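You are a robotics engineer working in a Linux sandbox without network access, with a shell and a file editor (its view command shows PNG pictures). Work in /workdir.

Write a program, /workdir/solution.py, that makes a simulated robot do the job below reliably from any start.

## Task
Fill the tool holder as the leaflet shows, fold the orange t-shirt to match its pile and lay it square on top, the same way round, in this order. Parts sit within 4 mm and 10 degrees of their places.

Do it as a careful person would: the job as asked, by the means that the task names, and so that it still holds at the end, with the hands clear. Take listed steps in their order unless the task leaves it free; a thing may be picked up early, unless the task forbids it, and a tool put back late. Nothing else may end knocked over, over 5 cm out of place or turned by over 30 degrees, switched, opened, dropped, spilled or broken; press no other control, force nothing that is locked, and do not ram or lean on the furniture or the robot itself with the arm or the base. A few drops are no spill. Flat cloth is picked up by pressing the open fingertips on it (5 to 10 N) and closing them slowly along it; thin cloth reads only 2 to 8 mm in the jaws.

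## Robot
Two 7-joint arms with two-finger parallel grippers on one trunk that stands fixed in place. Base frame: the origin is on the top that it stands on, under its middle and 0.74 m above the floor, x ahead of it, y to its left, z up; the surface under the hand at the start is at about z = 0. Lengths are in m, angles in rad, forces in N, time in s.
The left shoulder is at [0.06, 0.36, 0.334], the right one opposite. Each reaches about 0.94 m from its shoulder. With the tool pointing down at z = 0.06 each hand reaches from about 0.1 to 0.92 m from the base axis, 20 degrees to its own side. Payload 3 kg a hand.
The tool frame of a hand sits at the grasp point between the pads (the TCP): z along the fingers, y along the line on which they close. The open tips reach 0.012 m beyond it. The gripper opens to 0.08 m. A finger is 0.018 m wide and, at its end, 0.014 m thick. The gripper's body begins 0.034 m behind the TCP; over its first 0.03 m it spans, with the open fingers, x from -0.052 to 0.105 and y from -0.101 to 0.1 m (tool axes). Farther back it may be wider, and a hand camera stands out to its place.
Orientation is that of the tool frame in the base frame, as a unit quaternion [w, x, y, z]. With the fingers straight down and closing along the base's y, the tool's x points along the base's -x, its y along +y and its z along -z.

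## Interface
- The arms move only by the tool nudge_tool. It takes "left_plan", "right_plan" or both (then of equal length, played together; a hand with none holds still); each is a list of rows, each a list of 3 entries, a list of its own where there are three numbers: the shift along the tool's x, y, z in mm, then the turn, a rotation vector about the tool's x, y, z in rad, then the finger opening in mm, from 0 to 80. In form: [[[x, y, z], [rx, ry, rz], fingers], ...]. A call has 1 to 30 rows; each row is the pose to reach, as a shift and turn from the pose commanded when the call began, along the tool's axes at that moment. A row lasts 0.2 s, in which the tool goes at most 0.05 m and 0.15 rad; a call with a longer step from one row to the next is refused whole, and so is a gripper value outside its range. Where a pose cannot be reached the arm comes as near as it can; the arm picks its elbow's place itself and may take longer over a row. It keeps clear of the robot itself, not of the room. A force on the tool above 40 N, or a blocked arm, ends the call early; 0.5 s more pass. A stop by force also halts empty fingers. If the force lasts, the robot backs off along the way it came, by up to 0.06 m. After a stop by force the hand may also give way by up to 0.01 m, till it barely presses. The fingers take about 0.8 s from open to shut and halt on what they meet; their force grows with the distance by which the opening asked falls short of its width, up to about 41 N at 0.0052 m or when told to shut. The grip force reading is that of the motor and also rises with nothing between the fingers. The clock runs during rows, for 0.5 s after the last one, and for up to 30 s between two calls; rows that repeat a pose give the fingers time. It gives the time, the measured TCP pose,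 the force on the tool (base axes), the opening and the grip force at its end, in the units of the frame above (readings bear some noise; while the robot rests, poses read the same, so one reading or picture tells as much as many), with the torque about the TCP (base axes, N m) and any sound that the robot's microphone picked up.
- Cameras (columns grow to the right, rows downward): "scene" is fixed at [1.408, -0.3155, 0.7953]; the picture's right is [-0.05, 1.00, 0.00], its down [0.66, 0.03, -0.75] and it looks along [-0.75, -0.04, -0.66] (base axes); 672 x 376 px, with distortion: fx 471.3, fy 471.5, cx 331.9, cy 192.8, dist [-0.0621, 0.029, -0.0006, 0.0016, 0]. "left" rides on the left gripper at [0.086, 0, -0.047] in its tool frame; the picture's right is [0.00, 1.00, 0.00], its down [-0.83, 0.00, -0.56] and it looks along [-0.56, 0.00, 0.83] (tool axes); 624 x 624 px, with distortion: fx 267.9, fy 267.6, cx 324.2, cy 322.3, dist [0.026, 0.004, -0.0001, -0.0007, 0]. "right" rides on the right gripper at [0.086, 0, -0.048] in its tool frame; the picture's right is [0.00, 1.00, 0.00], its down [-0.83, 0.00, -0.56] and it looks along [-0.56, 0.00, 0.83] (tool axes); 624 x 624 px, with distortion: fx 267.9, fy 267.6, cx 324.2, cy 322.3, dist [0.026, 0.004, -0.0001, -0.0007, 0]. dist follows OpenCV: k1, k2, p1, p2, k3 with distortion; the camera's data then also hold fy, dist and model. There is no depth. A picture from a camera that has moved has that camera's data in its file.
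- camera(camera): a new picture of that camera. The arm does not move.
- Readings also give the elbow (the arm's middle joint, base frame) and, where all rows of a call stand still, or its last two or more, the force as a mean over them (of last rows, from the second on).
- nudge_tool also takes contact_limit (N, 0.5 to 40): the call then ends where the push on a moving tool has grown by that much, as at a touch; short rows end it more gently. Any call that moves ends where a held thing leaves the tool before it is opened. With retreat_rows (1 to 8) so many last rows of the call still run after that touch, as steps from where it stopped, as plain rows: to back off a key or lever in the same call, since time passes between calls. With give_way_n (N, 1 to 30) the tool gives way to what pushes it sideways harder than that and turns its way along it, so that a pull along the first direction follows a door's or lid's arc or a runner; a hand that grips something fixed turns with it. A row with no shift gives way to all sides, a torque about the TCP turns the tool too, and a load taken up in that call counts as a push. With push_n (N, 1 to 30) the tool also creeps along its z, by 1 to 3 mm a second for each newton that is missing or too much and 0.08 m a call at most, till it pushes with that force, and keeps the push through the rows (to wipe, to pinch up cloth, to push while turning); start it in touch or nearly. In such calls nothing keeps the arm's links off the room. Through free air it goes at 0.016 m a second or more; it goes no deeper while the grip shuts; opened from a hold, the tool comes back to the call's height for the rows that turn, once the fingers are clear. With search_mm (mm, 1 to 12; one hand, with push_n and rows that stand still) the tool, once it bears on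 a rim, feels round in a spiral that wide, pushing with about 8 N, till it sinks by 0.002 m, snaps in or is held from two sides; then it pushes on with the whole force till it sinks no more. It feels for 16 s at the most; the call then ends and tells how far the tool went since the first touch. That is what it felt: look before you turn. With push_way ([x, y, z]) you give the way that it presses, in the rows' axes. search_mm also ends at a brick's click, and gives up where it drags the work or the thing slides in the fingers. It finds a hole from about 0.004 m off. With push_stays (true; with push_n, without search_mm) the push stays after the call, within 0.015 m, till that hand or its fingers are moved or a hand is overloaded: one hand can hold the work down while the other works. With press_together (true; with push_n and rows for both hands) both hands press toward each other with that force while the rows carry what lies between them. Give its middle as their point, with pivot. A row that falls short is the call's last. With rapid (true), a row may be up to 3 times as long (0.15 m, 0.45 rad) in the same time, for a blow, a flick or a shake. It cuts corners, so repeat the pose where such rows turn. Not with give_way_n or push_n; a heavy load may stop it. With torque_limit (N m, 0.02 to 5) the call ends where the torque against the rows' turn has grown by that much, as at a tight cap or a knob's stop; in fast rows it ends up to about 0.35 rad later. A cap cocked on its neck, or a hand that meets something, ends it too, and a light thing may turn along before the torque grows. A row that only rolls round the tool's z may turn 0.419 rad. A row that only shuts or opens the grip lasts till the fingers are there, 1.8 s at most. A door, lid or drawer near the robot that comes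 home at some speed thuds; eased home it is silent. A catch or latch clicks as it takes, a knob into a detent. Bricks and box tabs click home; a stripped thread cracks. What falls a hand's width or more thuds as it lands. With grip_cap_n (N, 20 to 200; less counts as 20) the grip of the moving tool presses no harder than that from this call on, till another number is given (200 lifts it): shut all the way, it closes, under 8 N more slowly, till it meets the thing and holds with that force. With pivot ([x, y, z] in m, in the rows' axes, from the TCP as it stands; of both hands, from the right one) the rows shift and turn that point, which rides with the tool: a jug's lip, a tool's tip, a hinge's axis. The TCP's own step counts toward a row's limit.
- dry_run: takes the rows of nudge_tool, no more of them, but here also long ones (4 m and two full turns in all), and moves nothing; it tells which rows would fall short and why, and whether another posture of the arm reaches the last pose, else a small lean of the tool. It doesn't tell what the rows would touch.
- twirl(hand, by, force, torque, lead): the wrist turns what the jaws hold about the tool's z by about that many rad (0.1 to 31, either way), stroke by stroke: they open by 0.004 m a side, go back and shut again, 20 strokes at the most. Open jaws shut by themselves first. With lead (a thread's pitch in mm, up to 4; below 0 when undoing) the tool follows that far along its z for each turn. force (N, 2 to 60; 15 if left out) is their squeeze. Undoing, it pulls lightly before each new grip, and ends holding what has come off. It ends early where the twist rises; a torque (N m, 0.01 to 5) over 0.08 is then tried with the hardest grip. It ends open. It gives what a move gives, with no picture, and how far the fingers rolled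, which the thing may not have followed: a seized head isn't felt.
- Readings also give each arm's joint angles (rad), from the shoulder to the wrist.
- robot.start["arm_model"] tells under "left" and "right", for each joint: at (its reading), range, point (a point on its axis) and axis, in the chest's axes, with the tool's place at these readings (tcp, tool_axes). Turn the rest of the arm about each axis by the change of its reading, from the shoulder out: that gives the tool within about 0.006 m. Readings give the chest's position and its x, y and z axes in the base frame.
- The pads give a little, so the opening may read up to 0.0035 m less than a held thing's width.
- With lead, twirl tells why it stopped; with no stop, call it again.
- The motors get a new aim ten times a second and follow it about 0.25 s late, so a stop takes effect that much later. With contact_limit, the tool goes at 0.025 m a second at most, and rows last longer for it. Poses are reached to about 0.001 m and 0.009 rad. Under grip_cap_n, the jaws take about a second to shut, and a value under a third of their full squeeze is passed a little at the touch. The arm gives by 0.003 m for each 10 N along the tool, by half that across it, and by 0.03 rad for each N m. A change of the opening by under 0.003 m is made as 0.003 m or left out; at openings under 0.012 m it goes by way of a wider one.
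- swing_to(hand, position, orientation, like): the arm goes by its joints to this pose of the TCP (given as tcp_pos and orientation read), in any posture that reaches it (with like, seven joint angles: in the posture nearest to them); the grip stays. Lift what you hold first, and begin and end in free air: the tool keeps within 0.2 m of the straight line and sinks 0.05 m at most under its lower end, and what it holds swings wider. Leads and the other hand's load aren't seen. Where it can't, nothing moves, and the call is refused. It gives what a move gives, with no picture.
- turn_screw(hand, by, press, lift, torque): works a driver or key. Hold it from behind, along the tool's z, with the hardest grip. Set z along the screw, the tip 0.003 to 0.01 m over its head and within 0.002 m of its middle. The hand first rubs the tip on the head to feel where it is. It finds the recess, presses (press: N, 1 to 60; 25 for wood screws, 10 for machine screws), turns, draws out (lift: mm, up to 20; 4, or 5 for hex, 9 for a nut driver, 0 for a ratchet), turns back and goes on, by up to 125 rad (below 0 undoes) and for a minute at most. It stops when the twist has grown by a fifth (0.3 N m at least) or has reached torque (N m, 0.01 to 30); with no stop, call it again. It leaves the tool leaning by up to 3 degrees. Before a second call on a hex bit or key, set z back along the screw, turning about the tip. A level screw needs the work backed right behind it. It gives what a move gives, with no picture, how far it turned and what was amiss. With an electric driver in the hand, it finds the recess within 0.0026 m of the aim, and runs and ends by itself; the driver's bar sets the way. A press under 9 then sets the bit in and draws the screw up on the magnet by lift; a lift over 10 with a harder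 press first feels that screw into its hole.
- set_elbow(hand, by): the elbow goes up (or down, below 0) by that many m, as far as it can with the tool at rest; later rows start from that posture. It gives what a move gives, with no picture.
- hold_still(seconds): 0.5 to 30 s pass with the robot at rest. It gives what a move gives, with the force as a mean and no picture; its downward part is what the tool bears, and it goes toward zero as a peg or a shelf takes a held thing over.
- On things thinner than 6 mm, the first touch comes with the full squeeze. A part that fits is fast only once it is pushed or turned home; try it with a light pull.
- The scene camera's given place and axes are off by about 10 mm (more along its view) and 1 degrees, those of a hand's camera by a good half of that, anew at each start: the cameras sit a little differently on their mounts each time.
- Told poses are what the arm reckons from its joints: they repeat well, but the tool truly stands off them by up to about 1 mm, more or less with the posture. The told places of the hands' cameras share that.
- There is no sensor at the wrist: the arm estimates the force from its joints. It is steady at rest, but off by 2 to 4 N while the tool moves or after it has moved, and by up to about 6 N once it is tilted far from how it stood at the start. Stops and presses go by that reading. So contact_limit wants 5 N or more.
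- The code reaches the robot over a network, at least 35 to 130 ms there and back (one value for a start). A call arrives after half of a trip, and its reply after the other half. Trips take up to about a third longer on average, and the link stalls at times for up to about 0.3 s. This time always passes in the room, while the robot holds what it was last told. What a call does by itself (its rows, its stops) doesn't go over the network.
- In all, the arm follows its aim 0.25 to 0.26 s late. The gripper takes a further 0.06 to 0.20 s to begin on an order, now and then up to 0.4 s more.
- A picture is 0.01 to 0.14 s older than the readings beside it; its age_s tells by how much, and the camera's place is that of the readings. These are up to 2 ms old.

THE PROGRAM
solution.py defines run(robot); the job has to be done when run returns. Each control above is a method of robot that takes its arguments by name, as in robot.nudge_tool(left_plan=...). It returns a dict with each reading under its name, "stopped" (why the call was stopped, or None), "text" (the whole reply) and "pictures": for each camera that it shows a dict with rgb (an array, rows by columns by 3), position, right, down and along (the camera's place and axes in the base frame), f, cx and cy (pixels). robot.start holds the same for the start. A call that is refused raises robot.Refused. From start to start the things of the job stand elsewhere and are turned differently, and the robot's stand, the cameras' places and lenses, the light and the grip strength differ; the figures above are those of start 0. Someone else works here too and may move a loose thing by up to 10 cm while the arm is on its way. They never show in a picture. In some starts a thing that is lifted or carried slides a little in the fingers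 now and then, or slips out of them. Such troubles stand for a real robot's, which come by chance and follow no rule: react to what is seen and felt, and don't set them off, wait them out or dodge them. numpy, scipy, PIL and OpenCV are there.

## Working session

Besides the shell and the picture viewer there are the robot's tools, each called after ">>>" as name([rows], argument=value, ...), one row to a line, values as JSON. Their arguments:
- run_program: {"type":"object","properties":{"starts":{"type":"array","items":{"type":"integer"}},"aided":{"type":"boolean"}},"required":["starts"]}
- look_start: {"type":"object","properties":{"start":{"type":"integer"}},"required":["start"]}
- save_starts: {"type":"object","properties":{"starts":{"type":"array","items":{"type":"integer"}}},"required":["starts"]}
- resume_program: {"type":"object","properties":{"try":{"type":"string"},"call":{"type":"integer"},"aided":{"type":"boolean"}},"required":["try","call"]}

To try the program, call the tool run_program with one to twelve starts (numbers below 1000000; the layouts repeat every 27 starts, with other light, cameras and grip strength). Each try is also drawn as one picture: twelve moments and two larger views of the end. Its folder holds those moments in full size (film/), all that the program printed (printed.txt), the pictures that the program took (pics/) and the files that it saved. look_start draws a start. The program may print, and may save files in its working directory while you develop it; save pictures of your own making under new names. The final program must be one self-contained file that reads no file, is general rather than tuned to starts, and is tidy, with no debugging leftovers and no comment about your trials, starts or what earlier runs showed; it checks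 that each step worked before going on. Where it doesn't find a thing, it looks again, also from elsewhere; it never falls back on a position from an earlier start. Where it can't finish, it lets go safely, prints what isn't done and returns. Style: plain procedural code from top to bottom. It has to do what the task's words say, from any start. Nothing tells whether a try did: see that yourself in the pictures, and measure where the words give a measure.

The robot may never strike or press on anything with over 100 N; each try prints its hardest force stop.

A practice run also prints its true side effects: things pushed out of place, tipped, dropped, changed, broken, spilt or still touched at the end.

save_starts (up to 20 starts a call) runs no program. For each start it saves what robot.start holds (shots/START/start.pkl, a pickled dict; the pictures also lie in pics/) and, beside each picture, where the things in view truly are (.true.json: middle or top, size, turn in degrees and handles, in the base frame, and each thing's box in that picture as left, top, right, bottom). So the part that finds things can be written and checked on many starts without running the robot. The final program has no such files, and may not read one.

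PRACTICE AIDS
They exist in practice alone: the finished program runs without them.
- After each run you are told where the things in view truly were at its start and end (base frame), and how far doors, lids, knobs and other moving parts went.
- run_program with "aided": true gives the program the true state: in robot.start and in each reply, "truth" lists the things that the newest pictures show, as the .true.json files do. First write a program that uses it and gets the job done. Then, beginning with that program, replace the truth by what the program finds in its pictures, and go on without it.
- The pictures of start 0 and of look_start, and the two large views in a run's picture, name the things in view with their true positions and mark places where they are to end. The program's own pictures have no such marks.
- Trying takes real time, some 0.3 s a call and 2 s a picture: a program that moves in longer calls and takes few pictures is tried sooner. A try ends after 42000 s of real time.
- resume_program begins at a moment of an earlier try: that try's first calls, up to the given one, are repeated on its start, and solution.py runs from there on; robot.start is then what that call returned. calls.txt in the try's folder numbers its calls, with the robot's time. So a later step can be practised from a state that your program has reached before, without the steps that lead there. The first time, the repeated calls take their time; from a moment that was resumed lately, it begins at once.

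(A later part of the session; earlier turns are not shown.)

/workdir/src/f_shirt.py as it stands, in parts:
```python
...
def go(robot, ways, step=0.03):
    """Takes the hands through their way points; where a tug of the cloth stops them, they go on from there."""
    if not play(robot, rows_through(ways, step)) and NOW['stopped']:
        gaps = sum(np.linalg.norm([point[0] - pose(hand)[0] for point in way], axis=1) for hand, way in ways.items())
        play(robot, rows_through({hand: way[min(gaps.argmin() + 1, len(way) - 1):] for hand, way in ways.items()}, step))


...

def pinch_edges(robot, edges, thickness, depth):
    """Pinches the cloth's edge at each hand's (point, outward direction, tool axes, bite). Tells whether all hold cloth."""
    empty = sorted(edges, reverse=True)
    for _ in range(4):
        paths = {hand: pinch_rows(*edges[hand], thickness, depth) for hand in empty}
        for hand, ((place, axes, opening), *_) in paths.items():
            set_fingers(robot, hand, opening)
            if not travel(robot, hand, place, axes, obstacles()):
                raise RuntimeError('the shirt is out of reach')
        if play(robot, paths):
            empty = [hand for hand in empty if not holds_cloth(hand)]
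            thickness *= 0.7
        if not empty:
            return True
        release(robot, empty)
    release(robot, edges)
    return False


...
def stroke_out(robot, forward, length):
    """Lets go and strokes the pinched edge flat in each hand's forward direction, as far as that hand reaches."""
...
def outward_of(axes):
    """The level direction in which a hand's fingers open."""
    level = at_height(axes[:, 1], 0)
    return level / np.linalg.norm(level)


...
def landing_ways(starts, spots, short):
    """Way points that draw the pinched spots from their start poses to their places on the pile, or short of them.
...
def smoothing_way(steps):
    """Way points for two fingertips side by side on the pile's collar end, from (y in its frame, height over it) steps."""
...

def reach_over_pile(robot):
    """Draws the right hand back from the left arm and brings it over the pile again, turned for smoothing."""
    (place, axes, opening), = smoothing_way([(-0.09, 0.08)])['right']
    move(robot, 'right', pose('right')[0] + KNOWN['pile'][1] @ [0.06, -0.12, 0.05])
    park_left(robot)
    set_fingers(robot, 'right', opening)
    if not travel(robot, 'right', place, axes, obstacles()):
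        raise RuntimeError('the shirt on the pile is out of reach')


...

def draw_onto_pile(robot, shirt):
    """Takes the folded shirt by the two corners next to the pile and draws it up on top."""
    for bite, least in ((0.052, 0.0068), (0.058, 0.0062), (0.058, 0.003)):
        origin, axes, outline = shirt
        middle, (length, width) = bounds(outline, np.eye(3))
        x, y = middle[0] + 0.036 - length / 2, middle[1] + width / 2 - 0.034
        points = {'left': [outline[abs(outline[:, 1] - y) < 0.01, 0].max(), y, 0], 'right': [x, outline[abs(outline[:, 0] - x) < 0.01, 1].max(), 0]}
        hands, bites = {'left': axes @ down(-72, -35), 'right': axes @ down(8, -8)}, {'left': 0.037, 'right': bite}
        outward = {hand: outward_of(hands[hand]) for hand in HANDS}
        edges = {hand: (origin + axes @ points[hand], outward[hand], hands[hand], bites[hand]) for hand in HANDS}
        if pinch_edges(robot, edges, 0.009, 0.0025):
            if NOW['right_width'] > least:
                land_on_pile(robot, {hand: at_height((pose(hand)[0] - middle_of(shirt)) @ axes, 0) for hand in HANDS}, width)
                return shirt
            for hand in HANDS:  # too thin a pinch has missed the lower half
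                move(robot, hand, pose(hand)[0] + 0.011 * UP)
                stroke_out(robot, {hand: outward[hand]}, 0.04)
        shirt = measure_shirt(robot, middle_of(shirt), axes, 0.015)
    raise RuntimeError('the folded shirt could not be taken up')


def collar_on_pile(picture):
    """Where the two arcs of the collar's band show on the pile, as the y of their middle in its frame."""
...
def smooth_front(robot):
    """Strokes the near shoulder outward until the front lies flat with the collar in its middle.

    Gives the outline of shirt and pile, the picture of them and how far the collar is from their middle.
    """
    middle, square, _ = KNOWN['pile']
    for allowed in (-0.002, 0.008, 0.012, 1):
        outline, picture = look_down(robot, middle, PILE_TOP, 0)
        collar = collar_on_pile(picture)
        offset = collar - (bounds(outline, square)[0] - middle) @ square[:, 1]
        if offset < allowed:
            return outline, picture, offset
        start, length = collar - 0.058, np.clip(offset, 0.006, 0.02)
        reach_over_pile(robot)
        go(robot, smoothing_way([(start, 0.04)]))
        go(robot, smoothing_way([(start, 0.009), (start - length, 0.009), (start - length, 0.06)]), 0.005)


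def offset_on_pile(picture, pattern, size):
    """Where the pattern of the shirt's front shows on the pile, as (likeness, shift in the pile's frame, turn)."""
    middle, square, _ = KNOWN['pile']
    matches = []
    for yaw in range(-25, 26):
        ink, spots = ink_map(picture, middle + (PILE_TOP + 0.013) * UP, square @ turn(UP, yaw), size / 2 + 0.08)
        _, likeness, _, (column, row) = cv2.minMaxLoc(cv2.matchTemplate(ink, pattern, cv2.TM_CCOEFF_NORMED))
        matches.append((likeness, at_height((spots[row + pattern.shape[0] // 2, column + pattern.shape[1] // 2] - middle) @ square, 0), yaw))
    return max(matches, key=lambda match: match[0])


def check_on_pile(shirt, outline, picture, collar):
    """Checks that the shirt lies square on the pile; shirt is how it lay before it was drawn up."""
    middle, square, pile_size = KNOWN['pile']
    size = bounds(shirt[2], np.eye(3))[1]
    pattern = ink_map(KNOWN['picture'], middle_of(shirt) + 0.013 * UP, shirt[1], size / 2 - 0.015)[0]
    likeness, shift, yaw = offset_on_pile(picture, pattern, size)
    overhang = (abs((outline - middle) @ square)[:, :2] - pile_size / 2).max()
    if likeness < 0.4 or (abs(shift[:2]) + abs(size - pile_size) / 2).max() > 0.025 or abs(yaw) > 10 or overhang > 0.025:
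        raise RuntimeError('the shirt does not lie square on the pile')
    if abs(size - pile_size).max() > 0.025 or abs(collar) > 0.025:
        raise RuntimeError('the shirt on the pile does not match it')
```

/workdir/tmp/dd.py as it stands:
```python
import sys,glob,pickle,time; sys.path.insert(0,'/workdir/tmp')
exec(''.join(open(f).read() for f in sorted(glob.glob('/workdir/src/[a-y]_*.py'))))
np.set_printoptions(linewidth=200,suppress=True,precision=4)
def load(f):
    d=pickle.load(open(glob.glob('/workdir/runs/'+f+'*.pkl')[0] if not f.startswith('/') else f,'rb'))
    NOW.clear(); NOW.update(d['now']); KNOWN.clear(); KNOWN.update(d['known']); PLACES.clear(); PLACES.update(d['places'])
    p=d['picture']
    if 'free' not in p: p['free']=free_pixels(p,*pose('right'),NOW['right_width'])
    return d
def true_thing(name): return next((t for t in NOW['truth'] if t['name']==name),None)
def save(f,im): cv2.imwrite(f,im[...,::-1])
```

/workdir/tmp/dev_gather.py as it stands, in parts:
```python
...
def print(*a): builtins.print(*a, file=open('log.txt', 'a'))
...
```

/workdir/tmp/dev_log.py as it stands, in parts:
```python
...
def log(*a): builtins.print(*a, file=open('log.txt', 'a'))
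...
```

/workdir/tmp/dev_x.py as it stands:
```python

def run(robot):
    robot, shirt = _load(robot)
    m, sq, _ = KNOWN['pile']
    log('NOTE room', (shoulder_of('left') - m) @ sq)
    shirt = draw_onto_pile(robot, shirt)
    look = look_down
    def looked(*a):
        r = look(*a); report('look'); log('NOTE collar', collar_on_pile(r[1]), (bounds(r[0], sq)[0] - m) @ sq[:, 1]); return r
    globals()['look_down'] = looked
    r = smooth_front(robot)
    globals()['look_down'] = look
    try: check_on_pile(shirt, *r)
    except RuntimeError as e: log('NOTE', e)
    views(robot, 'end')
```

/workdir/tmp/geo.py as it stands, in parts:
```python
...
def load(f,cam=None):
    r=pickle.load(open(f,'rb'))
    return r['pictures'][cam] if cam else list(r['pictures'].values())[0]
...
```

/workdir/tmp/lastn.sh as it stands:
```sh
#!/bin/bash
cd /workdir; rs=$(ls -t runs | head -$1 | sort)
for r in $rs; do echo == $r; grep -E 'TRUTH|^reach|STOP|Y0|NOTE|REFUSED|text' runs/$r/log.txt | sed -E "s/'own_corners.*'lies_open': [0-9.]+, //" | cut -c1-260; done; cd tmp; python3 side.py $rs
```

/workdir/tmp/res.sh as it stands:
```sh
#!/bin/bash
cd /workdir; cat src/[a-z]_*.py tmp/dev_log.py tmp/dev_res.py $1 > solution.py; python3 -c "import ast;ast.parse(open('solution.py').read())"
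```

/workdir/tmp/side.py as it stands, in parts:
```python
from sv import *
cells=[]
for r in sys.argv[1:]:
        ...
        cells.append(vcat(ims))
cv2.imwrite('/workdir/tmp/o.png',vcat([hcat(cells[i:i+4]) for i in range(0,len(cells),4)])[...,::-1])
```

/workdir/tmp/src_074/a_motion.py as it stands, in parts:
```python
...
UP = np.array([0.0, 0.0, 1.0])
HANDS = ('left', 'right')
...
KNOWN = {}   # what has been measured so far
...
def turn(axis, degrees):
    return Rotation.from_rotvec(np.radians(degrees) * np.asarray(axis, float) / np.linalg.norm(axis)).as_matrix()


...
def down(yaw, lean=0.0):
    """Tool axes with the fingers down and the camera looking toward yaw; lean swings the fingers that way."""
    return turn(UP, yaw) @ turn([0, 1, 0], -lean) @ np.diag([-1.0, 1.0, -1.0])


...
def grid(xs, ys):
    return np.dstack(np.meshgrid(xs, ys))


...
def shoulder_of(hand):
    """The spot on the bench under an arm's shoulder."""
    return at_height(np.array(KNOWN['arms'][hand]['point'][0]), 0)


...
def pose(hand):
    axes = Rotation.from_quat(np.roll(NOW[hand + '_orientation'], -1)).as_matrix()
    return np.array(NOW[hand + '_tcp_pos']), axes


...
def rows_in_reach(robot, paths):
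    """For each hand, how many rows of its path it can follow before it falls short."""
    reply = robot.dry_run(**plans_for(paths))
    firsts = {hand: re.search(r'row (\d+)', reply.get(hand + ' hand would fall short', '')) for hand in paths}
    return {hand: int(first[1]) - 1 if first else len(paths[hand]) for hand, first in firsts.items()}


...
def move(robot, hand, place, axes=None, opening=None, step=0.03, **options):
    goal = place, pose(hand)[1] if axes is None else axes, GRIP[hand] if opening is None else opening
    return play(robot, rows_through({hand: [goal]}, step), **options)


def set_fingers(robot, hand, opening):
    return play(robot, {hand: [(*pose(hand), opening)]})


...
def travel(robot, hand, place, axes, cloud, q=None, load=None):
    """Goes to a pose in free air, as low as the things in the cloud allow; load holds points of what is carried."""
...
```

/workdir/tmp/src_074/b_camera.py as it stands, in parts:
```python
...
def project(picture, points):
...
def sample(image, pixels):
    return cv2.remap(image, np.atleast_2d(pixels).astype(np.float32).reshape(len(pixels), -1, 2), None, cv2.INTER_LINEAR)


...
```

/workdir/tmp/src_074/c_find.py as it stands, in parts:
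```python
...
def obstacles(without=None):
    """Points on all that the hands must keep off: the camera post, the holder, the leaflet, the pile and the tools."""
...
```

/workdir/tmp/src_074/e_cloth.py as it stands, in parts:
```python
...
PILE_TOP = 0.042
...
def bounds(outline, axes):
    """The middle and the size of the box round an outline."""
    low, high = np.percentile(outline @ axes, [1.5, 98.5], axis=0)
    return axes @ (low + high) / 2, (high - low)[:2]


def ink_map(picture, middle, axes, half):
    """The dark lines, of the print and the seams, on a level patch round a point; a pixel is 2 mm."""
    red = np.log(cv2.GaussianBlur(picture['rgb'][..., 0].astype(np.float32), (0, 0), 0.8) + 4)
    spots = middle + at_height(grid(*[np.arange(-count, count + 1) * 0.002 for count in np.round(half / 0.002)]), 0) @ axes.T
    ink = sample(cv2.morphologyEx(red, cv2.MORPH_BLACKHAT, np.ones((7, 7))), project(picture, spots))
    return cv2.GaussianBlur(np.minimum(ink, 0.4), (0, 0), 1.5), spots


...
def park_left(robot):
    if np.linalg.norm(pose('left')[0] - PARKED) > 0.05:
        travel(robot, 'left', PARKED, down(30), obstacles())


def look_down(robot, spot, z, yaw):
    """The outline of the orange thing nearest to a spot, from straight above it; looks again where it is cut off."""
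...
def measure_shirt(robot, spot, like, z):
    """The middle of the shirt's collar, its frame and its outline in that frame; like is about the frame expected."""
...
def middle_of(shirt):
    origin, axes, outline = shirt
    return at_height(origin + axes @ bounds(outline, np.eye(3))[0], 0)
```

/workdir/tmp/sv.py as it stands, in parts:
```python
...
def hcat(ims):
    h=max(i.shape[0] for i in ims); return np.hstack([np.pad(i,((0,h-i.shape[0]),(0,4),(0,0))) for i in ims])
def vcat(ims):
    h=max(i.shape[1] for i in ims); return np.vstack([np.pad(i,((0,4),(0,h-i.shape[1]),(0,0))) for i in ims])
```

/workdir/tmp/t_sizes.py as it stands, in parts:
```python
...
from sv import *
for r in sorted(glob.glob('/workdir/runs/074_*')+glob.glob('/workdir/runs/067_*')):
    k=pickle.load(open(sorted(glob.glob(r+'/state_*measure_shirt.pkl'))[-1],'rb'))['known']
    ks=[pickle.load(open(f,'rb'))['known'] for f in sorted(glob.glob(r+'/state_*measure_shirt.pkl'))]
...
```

View /workdir/tmp/o.png

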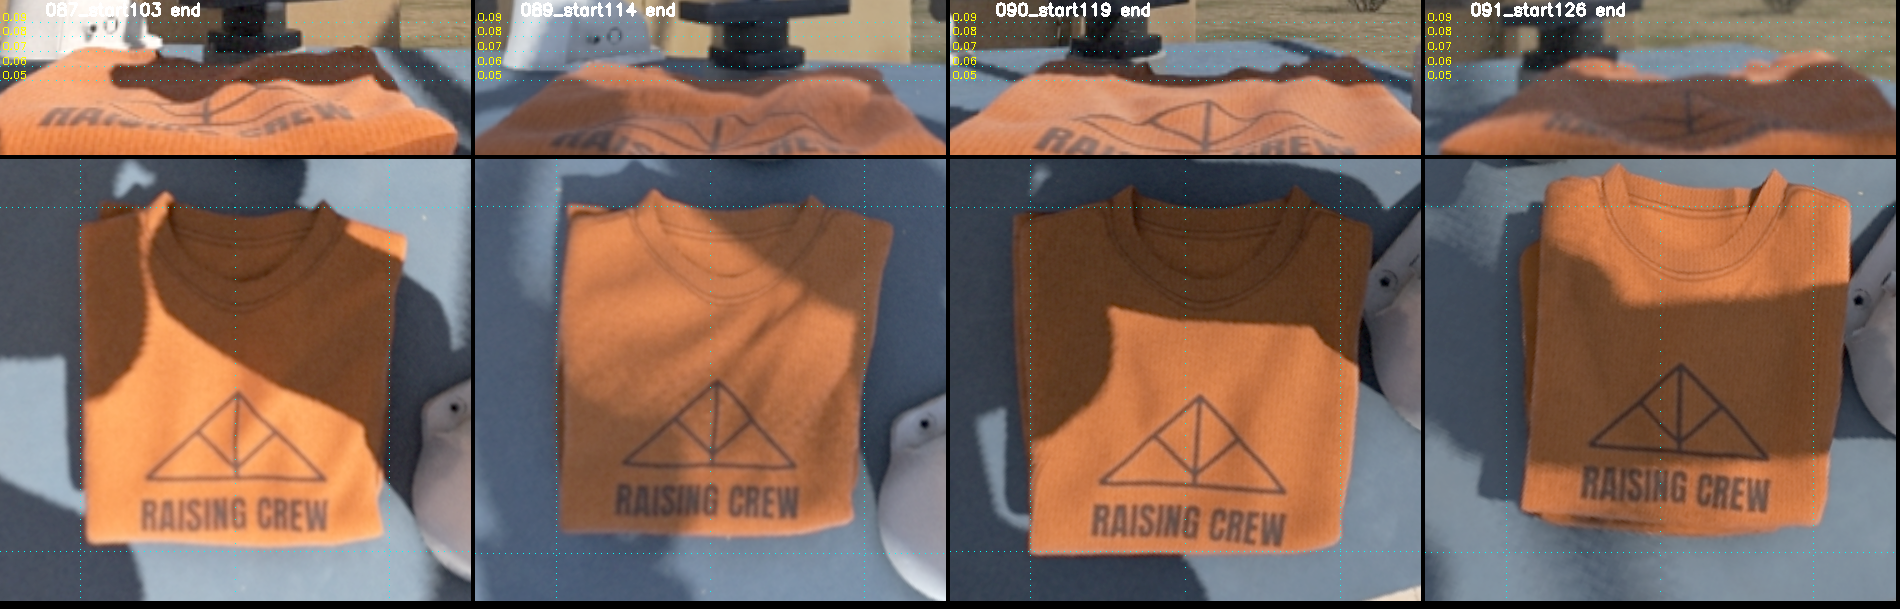

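```bash
cd /workdir; python3 - <<'EOF'
f='src/f_shirt.py'; s=open(f).read()
def rep(a,b):
    global s
    assert s.count(a)==1,a
    s=s.replace(a,b)
a=s.index('def reach_over_pile'); b=s.index('def draw_onto_pile')
s=s[:a]+'''def back_off(robot):
    """Takes the right hand to the pile's near side, where it has room to turn."""
    middle, square, _ = KNOWN['pile']
    move(robot, 'right', middle + square @ [0.07, -0.2, 0.22], square @ down(30), step=0.04)


def smooth(robot, steps):
    """Strokes over the pile's collar end through (y in its frame, height over it) steps, and leaves out what is out of reach."""
    (place, axes, opening), = smoothing_way([(-0.09, 0.08)])['right']
    back_off(robot)
    set_fingers(robot, 'right', opening)
    if not travel(robot, 'right', place, axes, obstacles()):
        raise RuntimeError('the shirt on the pile is out of reach')
    ys = max(y for y, _ in steps) + np.linspace(-0.1, 0, 26)
    beyond = ys[-1] - ys[max(rows_in_reach(robot, smoothing_way([(y, 0.016) for y in ys]))['right'] - 1, 0)]
    steps = np.array(steps) - [beyond, 0]
    go(robot, smoothing_way(steps[:1]))
    go(robot, smoothing_way([*steps[1:], (steps[-1, 0], 0.06)]), 0.005)
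    back_off(robot)


def land_on_pile(robot, spots, width):
    """Draws the pinched shirt over the pile as far as the left arm's base leaves room, and lets go with one hand after the other."""
    middle, square, _ = KNOWN['pile']
    lacking = max(max(0.1, 0.125 * square[1, 1]) + width / 2 - (shoulder_of('left') - middle) @ square[:, 1], 0)
    spots = {'left': spots['left'] - [0, lacking / 2, 0], 'right': spots['right'] - [0, lacking + 0.008, 0]}
    for short in np.arange(0, 0.025, 0.005):
        ways = landing_ways({hand: pose(hand) for hand in HANDS}, spots, short)
        if all(count == len(ways[hand]) for hand, count in rows_in_reach(robot, ways).items()):
            break
    go(robot, ways, 0.02)
    stroke_out(robot, {'left': square[:, 0]}, 0.04)
    move(robot, 'left', pose('left')[0] + square @ [0.1, -0.15, 0.05])
    stroke_out(robot, {'right': outward_of(pose('right')[1])}, 0.04)
    park_left(robot)
    pinched = spots['right'][1] - short
    smooth(robot, [(pinched - 0.005, 0.055), (pinched + 0.035, 0.027), (pinched + 0.06, 0.015)])  # pats the raised edge down


'''+s[b:]
a=s.index('    for allowed in (-0.002'); b=s.index('def offset_on_pile')
s=s[:a]+'''    for allowed in (-0.004, 0.008, 0.012, 1):
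        outline, picture = look_down(robot, middle, PILE_TOP + 0.01, 0)
        collar, between_edges = collar_on_pile(picture), (bounds(outline, square)[0] - middle) @ square[:, 1]
        offset = collar - between_edges / 2
        if offset < allowed:
            return outline, picture, collar - between_edges
        start = collar - 0.058
        smooth(robot, [(start, 0.04), (start, 0.009), (start - np.clip(offset + 0.005, 0.007, 0.022), 0.009)])


'''+s[b:]
open(f,'w').write(s)
f='tmp/dev_x.py'; s=open(f).read()
rep("    try: check_on_pile","""    size = bounds(shirt[2], np.eye(3))[1]
    log('NOTE', offset_on_pile(r[1], ink_map(KNOWN['picture'], middle_of(shirt) + 0.013 * UP, shirt[1], size / 2 - 0.015)[0], size), size, ((r[0] - m) @ sq).min(0), ((r[0] - m) @ sq).max(0))
    try: check_on_pile""")
rep("    shirt = draw_onto_pile(robot, shirt)\n","    shirt = draw_onto_pile(robot, shirt); picture = KNOWN['picture']\n")
open(f,'w').write(s)
EOF
bash tmp/res.sh tmp/dev_x.py
```

```text
(no output)
```

>>> resume_program(try="074_start103", call=356, aided=true)

```text
start 103: the program ran to its end; ended at 642 s after 42 calls; force stops 0; side effects: none; picture: runs/093_start103/film.png
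truly, at the start (base frame, m): chalk reel middle [0.919, -0.308, 0.016], turned 129.0 degrees; pocket tape middle [0.848, -0.377, 0.015], turned 134.0 degrees; plumb bob middle [0.801, -0.303, 0.013], turned 134.0 degrees; white crayon middle [0.754, -0.245, 0.009], turned 127.0 degrees; black crayon middle [0.744, -0.176, 0.009], turned 147.0 degrees; chalk flask middle [0.923, -0.422, 0.051], turned 128.0 degrees; orange t-shirt middle [0.453, -0.155, 0.002], its own corners (two of the hem, then the upper outer ends) [[0.508, 0.158, 0.002], [0.766, -0.1, 0.003], [0.558, -0.439, 0.003], [0.169, -0.051, 0.003]], the middle of its top edge [0.295, -0.313, 0.002], 100% lying open; tool holder leaflet middle [0.559, -0.674, 0.133], turned 139.0 degrees
truly, at the end (base frame, m): chalk reel middle [0.801, -0.46, 0.053], turned 135.0 degrees; pocket tape middle [0.721, -0.382, 0.052], turned -54.0 degrees; plumb bob middle [0.704, -0.478, 0.049], turned -29.0 degrees; white crayon middle [0.775, -0.548, 0.064], turned -3.0 degrees; black crayon middle [0.742, -0.515, 0.064], turned -3.0 degrees; chalk flask middle [0.661, -0.435, 0.059], turned 64.0 degrees; orange t-shirt middle [0.174, 0.16, 0.053], its own corners (two of the hem, then the upper outer ends) [[0.135, 0.047, 0.051], [0.089, 0.091, 0.056], [0.101, 0.203, 0.051], [0.126, 0.154, 0.068]], the middle of its top edge [0.112, 0.064, 0.049], 27% lying open; folded orange t-shirt middle [0.161, 0.161, 0.031], turned 142.0 degrees; folded orange t-shirt middle [0.167, 0.155, 0.01], turned 140.0 degrees
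```

>>> resume_program(try="074_start108", call=289, aided=true)

```text
start 108: the program ran to its end; ended at 544 s after 42 calls; force stops 0; side effects: none; picture: runs/094_start108/film.png
truly, at the start (base frame, m): chalk reel middle [0.889, -0.318, 0.016], turned 146.0 degrees; pocket tape middle [0.819, -0.397, 0.015], turned 154.0 degrees; plumb bob middle [0.751, -0.326, 0.013], turned 144.0 degrees; white crayon middle [0.712, -0.28, 0.009], turned 130.0 degrees; black crayon middle [0.705, -0.201, 0.009], turned 123.0 degrees; chalk flask middle [0.895, -0.466, 0.051], turned 118.0 degrees; orange t-shirt middle [0.418, -0.19, 0.002], its own corners (two of the hem, then the upper outer ends) [[0.473, 0.122, 0.002], [0.73, -0.136, 0.003], [0.522, -0.474, 0.003], [0.134, -0.086, 0.003]], the middle of its top edge [0.26, -0.349, 0.002], 100% lying open; tool holder leaflet middle [0.633, -0.743, 0.133], turned 149.0 degrees
truly, at the end (base frame, m): chalk reel middle [0.765, -0.498, 0.053], turned 135.0 degrees; pocket tape middle [0.687, -0.418, 0.052], turned 167.0 degrees; plumb bob middle [0.669, -0.512, 0.049], turned -43.0 degrees; white crayon middle [0.739, -0.584, 0.064], turned -19.0 degrees; black crayon middle [0.705, -0.551, 0.064], turned -3.0 degrees; chalk flask middle [0.625, -0.471, 0.059], turned 90.0 degrees; orange t-shirt middle [0.213, 0.22, 0.054], its own corners (two of the hem, then the upper outer ends) [[0.161, 0.116, 0.05], [0.136, 0.158, 0.051], [0.165, 0.261, 0.051], [0.156, 0.225, 0.065]], the middle of its top edge [0.139, 0.133, 0.049], 27% lying open; folded orange t-shirt middle [0.205, 0.214, 0.031], turned 136.0 degrees; folded orange t-shirt middle [0.209, 0.213, 0.01], turned 133.0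 degrees
```

>>> resume_program(try="074_start114", call=339, aided=true)

```text
start 114: the program ran to its end; ended at 651 s after 56 calls; force stops 0; side effects: none; picture: runs/095_start114/film.png
truly, at the start (base frame, m): chalk reel middle [0.949, -0.332, 0.016], turned 126.0 degrees; pocket tape middle [0.844, -0.376, 0.015], turned 126.0 degrees; plumb bob middle [0.795, -0.298, 0.013], turned 125.0 degrees; white crayon middle [0.74, -0.251, 0.009], turned 135.0 degrees; black crayon middle [0.676, -0.253, 0.009], turned 134.0 degrees; chalk flask middle [0.918, -0.465, 0.051], turned 134.0 degrees; orange t-shirt middle [0.453, -0.155, 0.002], its own corners (two of the hem, then the upper outer ends) [[0.508, 0.158, 0.002], [0.766, -0.1, 0.003], [0.558, -0.439, 0.003], [0.169, -0.051, 0.003]], the middle of its top edge [0.295, -0.313, 0.002], 100% lying open; tool holder leaflet middle [0.66, -0.696, 0.133], turned 141.0 degrees
truly, at the end (base frame, m): chalk reel middle [0.802, -0.462, 0.053], turned 135.0 degrees; pocket tape middle [0.722, -0.382, 0.052], turned -88.0 degrees; plumb bob middle [0.703, -0.476, 0.049], turned 0.0 degrees; white crayon middle [0.774, -0.549, 0.064], turned -3.0 degrees; black crayon middle [0.741, -0.516, 0.064], turned -13.0 degrees; chalk flask middle [0.66, -0.435, 0.059], turned 89.0 degrees; orange t-shirt middle [0.165, 0.155, 0.054], its own corners (two of the hem, then the upper outer ends) [[0.133, 0.047, 0.051], [0.069, 0.088, 0.055], [0.105, 0.158, 0.05], [0.21, 0.116, 0.05]], the middle of its top edge [0.095, 0.065, 0.05], 28% lying open; folded orange t-shirt middle [0.158, 0.153, 0.031], turned 145.0 degrees; folded orange t-shirt middle [0.165, 0.147, 0.01], turned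 142.0 degrees
```

>>> resume_program(try="074_start119", call=344, aided=true)

```text
start 119: the program ran to its end; ended at 655 s after 63 calls; force stops 0; side effects: none; picture: runs/096_start119/film.png
truly, at the start (base frame, m): chalk reel middle [0.9, -0.365, 0.016], turned 123.0 degrees; pocket tape middle [0.798, -0.385, 0.015], turned 141.0 degrees; plumb bob middle [0.785, -0.292, 0.013], turned 140.0 degrees; white crayon middle [0.729, -0.274, 0.009], turned 132.0 degrees; black crayon middle [0.624, -0.295, 0.009], turned 116.0 degrees; chalk flask middle [0.878, -0.486, 0.051], turned 130.0 degrees; orange t-shirt middle [0.418, -0.19, 0.002], its own corners (two of the hem, then the upper outer ends) [[0.473, 0.122, 0.002], [0.73, -0.136, 0.003], [0.522, -0.474, 0.003], [0.134, -0.086, 0.003]], the middle of its top edge [0.26, -0.349, 0.002], 100% lying open
truly, at the end (base frame, m): chalk reel middle [0.766, -0.498, 0.053], turned 136.0 degrees; pocket tape middle [0.686, -0.419, 0.052], turned -172.0 degrees; plumb bob middle [0.667, -0.511, 0.048], turned -14.0 degrees; white crayon middle [0.74, -0.584, 0.064], turned -3.0 degrees; black crayon middle [0.706, -0.551, 0.064], turned -11.0 degrees; chalk flask middle [0.626, -0.471, 0.059], turned 90.0 degrees; orange t-shirt middle [0.201, 0.181, 0.051], its own corners (two of the hem, then the upper outer ends) [[0.137, 0.075, 0.052], [0.085, 0.154, 0.055], [0.193, 0.143, 0.047], [0.152, 0.183, 0.052]], the middle of its top edge [0.095, 0.129, 0.053], 28% lying open; folded orange t-shirt middle [0.176, 0.186, 0.031], turned 120.0 degrees; folded orange t-shirt middle [0.178, 0.186, 0.01], turned 117.0 degrees
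```

>>> resume_program(try="074_start126", call=334, aided=true)

```text
start 126: the program ran to its end; ended at 649 s after 56 calls; force stops 0; side effects: none; picture: runs/097_start126/film.png
truly, at the start (base frame, m): chalk reel middle [0.895, -0.321, 0.016], turned 125.0 degrees; pocket tape middle [0.823, -0.41, 0.015], turned 141.0 degrees; plumb bob middle [0.765, -0.347, 0.013], turned 135.0 degrees; white crayon middle [0.736, -0.306, 0.009], turned 141.0 degrees; black crayon middle [0.704, -0.221, 0.009], turned 107.0 degrees; chalk flask middle [0.907, -0.448, 0.051], turned 128.0 degrees; orange t-shirt middle [0.418, -0.19, 0.002], its own corners (two of the hem, then the upper outer ends) [[0.473, 0.122, 0.002], [0.73, -0.136, 0.003], [0.522, -0.474, 0.003], [0.134, -0.086, 0.003]], the middle of its top edge [0.259, -0.349, 0.002], 100% lying open
truly, at the end (base frame, m): chalk reel middle [0.766, -0.497, 0.053], turned 135.0 degrees; pocket tape middle [0.687, -0.417, 0.052], turned 166.0 degrees; plumb bob middle [0.669, -0.512, 0.049], turned -30.0 degrees; white crayon middle [0.738, -0.584, 0.064], turned -3.0 degrees; black crayon middle [0.705, -0.55, 0.064], turned -4.0 degrees; chalk flask middle [0.625, -0.47, 0.059], turned 97.0 degrees; orange t-shirt middle [0.16, 0.165, 0.053], its own corners (two of the hem, then the upper outer ends) [[0.066, 0.096, 0.05], [0.053, 0.146, 0.057], [0.135, 0.188, 0.046], [0.111, 0.196, 0.055]], the middle of its top edge [0.056, 0.116, 0.05], 27% lying open; folded orange t-shirt middle [0.156, 0.168, 0.031], turned 115.0 degrees; folded orange t-shirt middle [0.16, 0.164, 0.01], turned 112.0 degrees
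```

>>> resume_program(try="067_start80", call=310, aided=true)

```text
start 80: the program ran to its end; ended at 622 s after 73 calls; force stops 0; side effects: none; picture: runs/098_start80/film.png
truly, at the start (base frame, m): chalk reel middle [0.9, -0.321, 0.016], turned 135.0 degrees; pocket tape middle [0.841, -0.413, 0.015], turned 124.0 degrees; plumb bob middle [0.755, -0.328, 0.013], turned 142.0 degrees; white crayon middle [0.726, -0.279, 0.009], turned 142.0 degrees; black crayon middle [0.653, -0.243, 0.009], turned 140.0 degrees; chalk flask middle [0.899, -0.452, 0.051], turned 115.0 degrees; orange t-shirt middle [0.418, -0.19, 0.002], its own corners (two of the hem, then the upper outer ends) [[0.473, 0.122, 0.002], [0.73, -0.136, 0.003], [0.522, -0.474, 0.003], [0.134, -0.086, 0.003]], the middle of its top edge [0.259, -0.349, 0.002], 100% lying open; tool holder leaflet middle [0.595, -0.751, 0.133], turned 115.0 degrees
truly, at the end (base frame, m): chalk reel middle [0.765, -0.497, 0.053], turned 135.0 degrees; pocket tape middle [0.685, -0.417, 0.052], turned 5.0 degrees; plumb bob middle [0.669, -0.513, 0.049], turned 0.0 degrees; white crayon middle [0.739, -0.583, 0.064], turned -3.0 degrees; black crayon middle [0.705, -0.55, 0.064], turned -3.0 degrees; chalk flask middle [0.626, -0.471, 0.059], turned 63.0 degrees; orange t-shirt middle [0.18, 0.161, 0.052], its own corners (two of the hem, then the upper outer ends) [[0.106, 0.064, 0.049], [0.068, 0.127, 0.05], [0.154, 0.23, 0.054], [0.215, 0.079, 0.05]], the middle of its top edge [0.067, 0.118, 0.05], 28% lying open; folded orange t-shirt middle [0.157, 0.17, 0.031], turned 116.0 degrees; folded orange t-shirt middle [0.161, 0.167, 0.01], turned 113.0 degrees
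```

```bash
cd /workdir; bash tmp/lastn.sh 6; sed -i 's/range(0,len(cells),4)/range(0,len(cells),N)/; s/cells\[i:i+4\]/cells[i:i+N]/; s/^cells=\[\]/cells=[]; N=int(__import__("os").environ.get("N",4))/' tmp/side.py; cd tmp; N=3 python3 side.py $(ls -t ../runs | head -6 | sort)
```

```text
== 093_start103
NOTE room [0.0912 0.2034 0.    ]
TRUTH look {'centre': [0.005, -0.01, 0.053], 'corners': [[0.099, 0.095, 0.065], [-0.107, 0.087, 0.05], [-0.114, -0.115, 0.051], [0.123, -0.104, 0.055]], 'top_z': 0.077, 'neck': [-0.109, -0.021, 0.049]}
NOTE collar -0.014000000000000018 -0.008759125381909616
NOTE (0.8840129375457764, array([-0.0019, -0.0021,  0.    ]), 3) [0.2351 0.221 ] [-0.121  -0.1232  0.052 ] [0.1229 0.105  0.052 ]
== 094_start108
NOTE room [0.0009 0.2062 0.    ]
TRUTH look {'centre': [0.008, -0.001, 0.054], 'corners': [[0.093, 0.099, 0.076], [-0.111, 0.092, 0.063], [-0.101, -0.115, 0.05], [0.127, -0.093, 0.049]], 'top_z': 0.078, 'neck': [-0.106, -0.009, 0.049]}
NOTE collar -0.008 -0.006324875148913253
NOTE (0.745270311832428, array([0.004 , 0.0003, 0.    ]), 4) [0.2366 0.2131] [-0.1202 -0.1171  0.052 ] [0.1269 0.1041 0.052 ]
== 095_start114
NOTE room [0.1087 0.2015 0.    ]
TRUTH look {'centre': [0.005, -0.003, 0.054], 'corners': [[0.099, 0.096, 0.045], [-0.102, 0.115, 0.06], [-0.108, -0.116, 0.047], [0.121, -0.101, 0.052]], 'top_z': 0.077, 'neck': [-0.11, 0.004, 0.049]}
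NOTE collar 0.002 -4.987245263603113e-06
TRUTH look {'centre': [0.004, -0.003, 0.054], 'corners': [[0.099, 0.096, 0.045], [-0.104, 0.111, 0.06], [-0.108, -0.116, 0.046], [0.122, -0.101, 0.051]], 'top_z': 0.076, 'neck': [-0.11, 0.001, 0.05]}
NOTE collar -0.001999999999999996 -0.001572821799269661
NOTE (0.8222144842147827, array([-0.006 ,  0.0019,  0.    ]), 1) [0.2335 0.2112] [-0.1208 -0.1128  0.052 ] [0.1135 0.1106 0.052 ]
== 096_start119
NOTE room [-0.0191  0.2078  0.    ]
      text ["right hand out of reach, approached as far as the arm can: row 17 (row 17: the arm would meet the robot's body; short by 0.004 m and 0.0 rad)"]
TRUTH look {'centre': [0.017, -0.017, 0.051], 'corners': [[-0.094, 0.091, 0.053], [-0.084, -0.132, 0.022], [0.14, -0.105, 0.043], [0.104, 0.092, 0.06]], 'top_z': 0.072, 'neck': [-0.1, -0.011, 0.053]}
NOTE collar -0.01 -0.011205726580794072
NOTE (0.8409947156906128, array([ 0.0068, -0.0094,  0.    ]), 5) [0.2494 0.2263] [-0.1278 -0.1301  0.052 ] [0.1368 0.1086 0.052 ]
== 097_start126
NOTE room [-0.0114  0.2149  0.    ]
      text ["right hand out of reach, approached as far as the arm can: row 17 (row 17: the arm would meet the robot's body; short by 0.004 m and 0.0 rad)"]
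TRUTH look {'centre': [0.001, -0.002, 0.053], 'corners': [[-0.11, 0.097, 0.065], [-0.117, -0.105, 0.046], [0.113, -0.101, 0.065], [0.101, 0.098, 0.054]], 'top_z': 0.076, 'neck': [-0.113, -0.001, 0.05]}
NOTE collar 0.014 0.002709721112582064
TRUTH look {'centre': [0.002, -0.004, 0.053], 'corners': [[-0.111, 0.092, 0.065], [-0.117, -0.106, 0.045], [0.114, -0.101, 0.063], [0.101, 0.097, 0.055]], 'top_z': 0.075, 'neck': [-0.113, -0.007, 0.05]}
NOTE collar -0.01600000000000001 -0.0012551528678093928
NOTE (0.9077044129371643, array([-0.012 , -0.0004,  0.    ]), 2) [0.2379 0.2043] [-0.136  -0.1092  0.052 ] [0.1125 0.1071 0.052 ]
== 098_start80
NOTE room [-0.0065  0.2127  0.    ]
TRUTH look {'centre': [0.014, -0.017, 0.052], 'corners': [[-0.092, 0.095, 0.054], [-0.09, -0.132, 0.024], [0.129, -0.11, 0.053], [0.109, 0.089, 0.063]], 'top_z': 0.077, 'neck': [-0.105, -0.003, 0.051]}
NOTE collar 0.001999999999999996 -0.007249713710687663
TRUTH look {'centre': [0.014, -0.019, 0.052], 'corners': [[-0.095, 0.089, 0.056], [-0.089, -0.135, 0.019], [0.129, -0.112, 0.05], [0.108, 0.089, 0.064]], 'top_z': 0.075, 'neck': [-0.106, -0.008, 0.05]}
NOTE collar -0.006000000000000007 -0.009846396081471098
NOTE (0.7226871848106384, array([ 0.0048, -0.0117,  0.    ]), 4) [0.2443 0.2216] [-0.1187 -0.1261  0.052 ] [0.1301 0.1077 0.052 ]
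```

View /workdir/tmp/o.png

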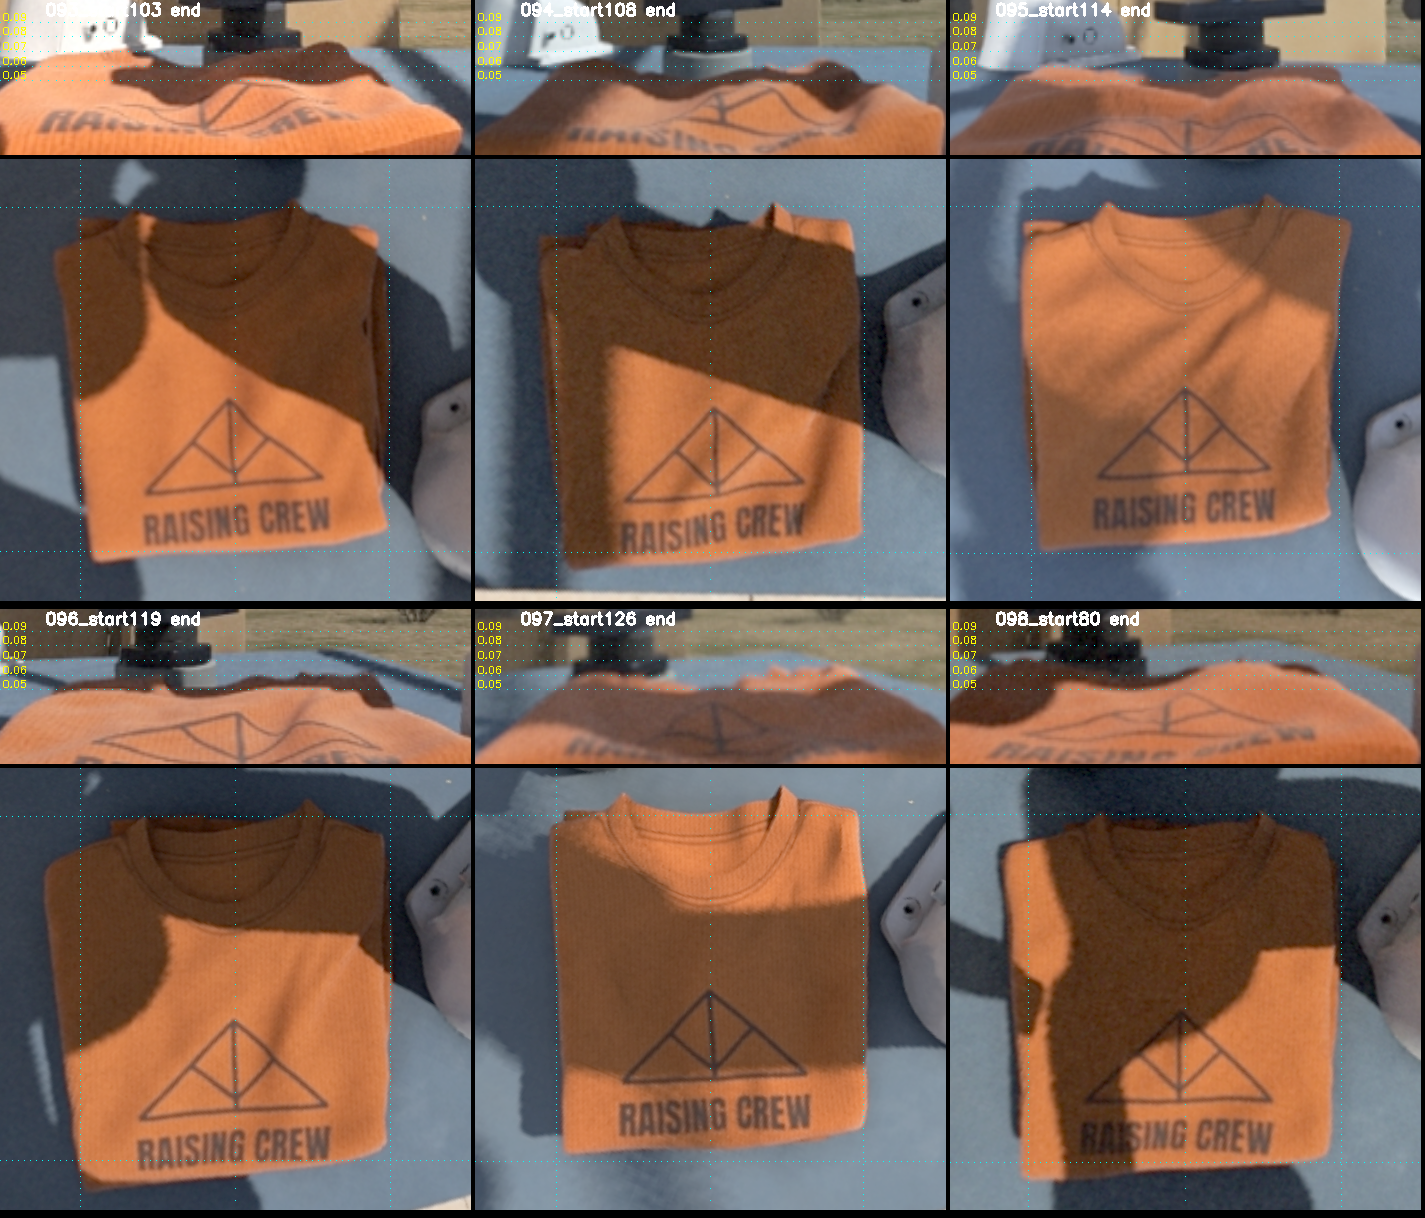

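```bash
cd /workdir/tmp; cat > t_skew.py <<'EOF'
import os
from sv import *
cells=[]
for r in sorted(glob.glob('/workdir/runs/067_*'))+sorted(glob.glob('/workdir/runs/074_*')):
    ks=[pickle.load(open(f,'rb'))['known'] for f in sorted(glob.glob(r+'/state_*measure_shirt.pkl'))]
    ks=[k for k in ks if np.ptp(k['_shirt'][2][:,0])<0.3][:2]
    out=[]
    for k in ks:
        shirt=k['_shirt']; o=shirt[2]; mid,size=bounds(o,np.eye(3))
        KNOWN['pile']=middle_of(shirt)-0.042*UP,shirt[1],size
        y=collar_on_pile(k['picture']); loc=o-mid
        f=loc[(loc[:,0]>0.04)&(loc[:,0]<0.09),1]; c=loc[(loc[:,0]<-0.06)&(loc[:,0]>-0.095),1]
        out.append('collar %5.1f  fold end %5.1f %5.1f collar end %5.1f %5.1f | rel %5.1f'%(1e3*y,1e3*f.min(),1e3*f.max(),1e3*c.min(),1e3*c.max(),1e3*(y-(c.min()+c.max())/2)))
        if r[-3:] in ('t80','119','103','112','113','114','126','t84'):
            g=grid(np.arange(-0.14,0.14,0.0012),np.arange(-0.14,0.14,0.0012))
            im=sample(k['picture']['rgb'],project(k['picture'],middle_of(shirt)+np.dstack([g[...,1],g[...,0],0*g[...,0]+0.015])@shirt[1].T))
            im=(255*(im/255.)**0.6).astype(np.uint8); cv2.putText(im,r[-12:],(2,12),0,0.45,(255,255,255)); cells.append(im)
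    w=[l.split('w')[-1].strip() for l in open(r+'/log.txt') if 'draw_onto_pile' in l and 'pinch_edges' in l and '| r' in l and '| l' in l]
    print(r[-12:].ljust(13),' || '.join(out),w)
cv2.imwrite('o.png',vcat([hcat(cells[i:i+8]) for i in range(0,len(cells),8)])[...,::-1])
EOF
python3 t_skew.py
```

```text
067_start101  collar  -4.0  fold end -104.7 103.9 collar end -100.4 101.1 | rel  -4.4 || collar   0.0  fold end -104.7 104.6 collar end -100.0 103.4 | rel  -1.7 ['0.0081']
/067_start76  collar  -4.0  fold end -105.7 106.2 collar end -101.5 104.1 | rel  -5.3 || collar  -0.0  fold end -103.6 102.6 collar end -104.2 105.0 | rel  -0.4 ['0.0087']
/067_start77  collar  -4.0  fold end -104.3 101.6 collar end -104.7 103.0 | rel  -3.2 || collar  -4.0  fold end -104.4 103.9 collar end -105.4 105.3 | rel  -3.9 ['0.0084']
/067_start78  collar   8.0  fold end -104.3 101.9 collar end -104.0 107.4 | rel   6.3 || collar  -4.0  fold end -103.7 100.1 collar end -105.0 106.3 | rel  -4.6 ['0.0091']
/067_start79  collar  -0.0  fold end -105.7 103.6 collar end -102.5 105.4 | rel  -1.5 || collar  -2.0  fold end -104.2 102.6 collar end -103.8 104.0 | rel  -2.1 ['0.008']
/067_start80  collar  18.0  fold end -106.0 103.8 collar end -105.7 107.7 | rel  17.0 || collar   6.0  fold end -108.5 102.0 collar end -107.3 109.6 | rel   4.8 ['0.0061', '0.0067']
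/067_start81  collar  -2.0  fold end -106.4 105.6 collar end -105.5 105.0 | rel  -1.8 || collar   2.0  fold end -105.4 104.7 collar end -107.9 107.5 | rel   2.2 ['0.0082']
/067_start84  collar  16.0  fold end -104.7 104.8 collar end -108.1 107.2 | rel  16.4 || collar  -0.0  fold end -106.3 103.0 collar end -109.2 108.7 | rel   0.2 ['0.0083']
/067_start86  collar   2.0  fold end -102.6 104.4 collar end -105.2 104.7 | rel   2.2 || collar   0.0  fold end -101.2 104.9 collar end -107.4 107.0 | rel   0.2 ['0.0086']
/067_start88  collar   4.0  fold end -103.7 104.6 collar end -101.0 103.5 | rel   2.8 || collar   2.0  fold end -104.6 104.2 collar end -102.8 104.5 | rel   1.1 ['0.0088']
/067_start91  collar  -4.0  fold end -102.6 103.9 collar end -103.8  98.9 | rel  -1.5 || collar  -4.0  fold end -102.7 104.7 collar end -101.4 102.5 | rel  -4.6 ['0.0086']
/067_start94  collar  -2.0  fold end -103.6 102.7 collar end -103.2 101.5 | rel  -1.2 || collar  -4.0  fold end -102.7 103.8 collar end -101.9 103.2 | rel  -4.6 ['0.0085']
074_start103  collar  -8.0  fold end -106.8 106.8 collar end -108.0 108.4 | rel  -8.2 || collar  -8.0  fold end -106.8 103.0 collar end -111.2 111.3 | rel  -8.1 ['0.0078']
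074_start107  collar  -2.0  fold end -104.3 104.6 collar end -107.0 106.9 | rel  -2.0 || collar  -2.0  fold end -105.2 104.9 collar end -108.7 106.3 | rel  -0.8 ['0.0087']
074_start108  collar  -2.0  fold end -104.2 104.9 collar end -106.6 105.7 | rel  -1.5 || collar  -8.0  fold end -105.1 104.2 collar end -107.2 106.4 | rel  -7.6 ['0.0097']
074_start109  collar  10.0  fold end -103.1 104.6 collar end -97.3 106.8 | rel   5.2 || collar  -6.0  fold end -103.2 105.4 collar end -94.2 106.7 | rel -12.3 ['0.0067', '0.0081']
074_start111  collar   4.0  fold end -99.8 106.7 collar end -107.1 106.3 | rel   4.4 || collar  -2.0  fold end -101.7 106.4 collar end -106.0 104.8 | rel  -1.4 ['0.009']
074_start112  collar  -4.0  fold end -104.6 104.6 collar end -107.6 107.3 | rel  -3.8 || collar  -6.0  fold end -103.3 104.2 collar end -110.3 110.0 | rel  -5.9 ['0.0089']
074_start113  collar  -4.0  fold end -104.8 104.7 collar end -104.9 104.2 | rel  -3.7 || collar  -4.0  fold end -105.7 106.1 collar end -108.9 108.2 | rel  -3.6 ['0.0089']
074_start114  collar  -6.0  fold end -103.7 104.1 collar end -102.5 100.5 | rel  -5.0 || collar  -4.0  fold end -103.9 105.6 collar end -105.0 102.1 | rel  -2.6 ['0.0086']
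074_start117  collar  -2.0  fold end -102.7 102.8 collar end -104.0 103.4 | rel  -1.7 || collar  -4.0  fold end -101.1 104.8 collar end -105.7 103.2 | rel  -2.8 ['0.0086']
074_start119  collar  18.0  fold end -106.4 106.2 collar end -107.1 104.7 | rel  19.2 || collar   2.0  fold end -109.2 108.1 collar end -111.0 109.1 | rel   2.9 ['0.0083']
074_start124  collar   8.0  fold end -103.9 104.0 collar end -102.6 104.3 | rel   7.2 || collar   4.0  fold end -102.0 102.4 collar end -102.4 104.4 | rel   3.0 ['0.0082']
074_start126  collar  -0.0  fold end -103.8 104.5 collar end -100.2 100.1 | rel   0.1 || collar  -0.0  fold end -102.2 102.3 collar end -101.2 101.7 | rel  -0.2 ['0.0086']
```

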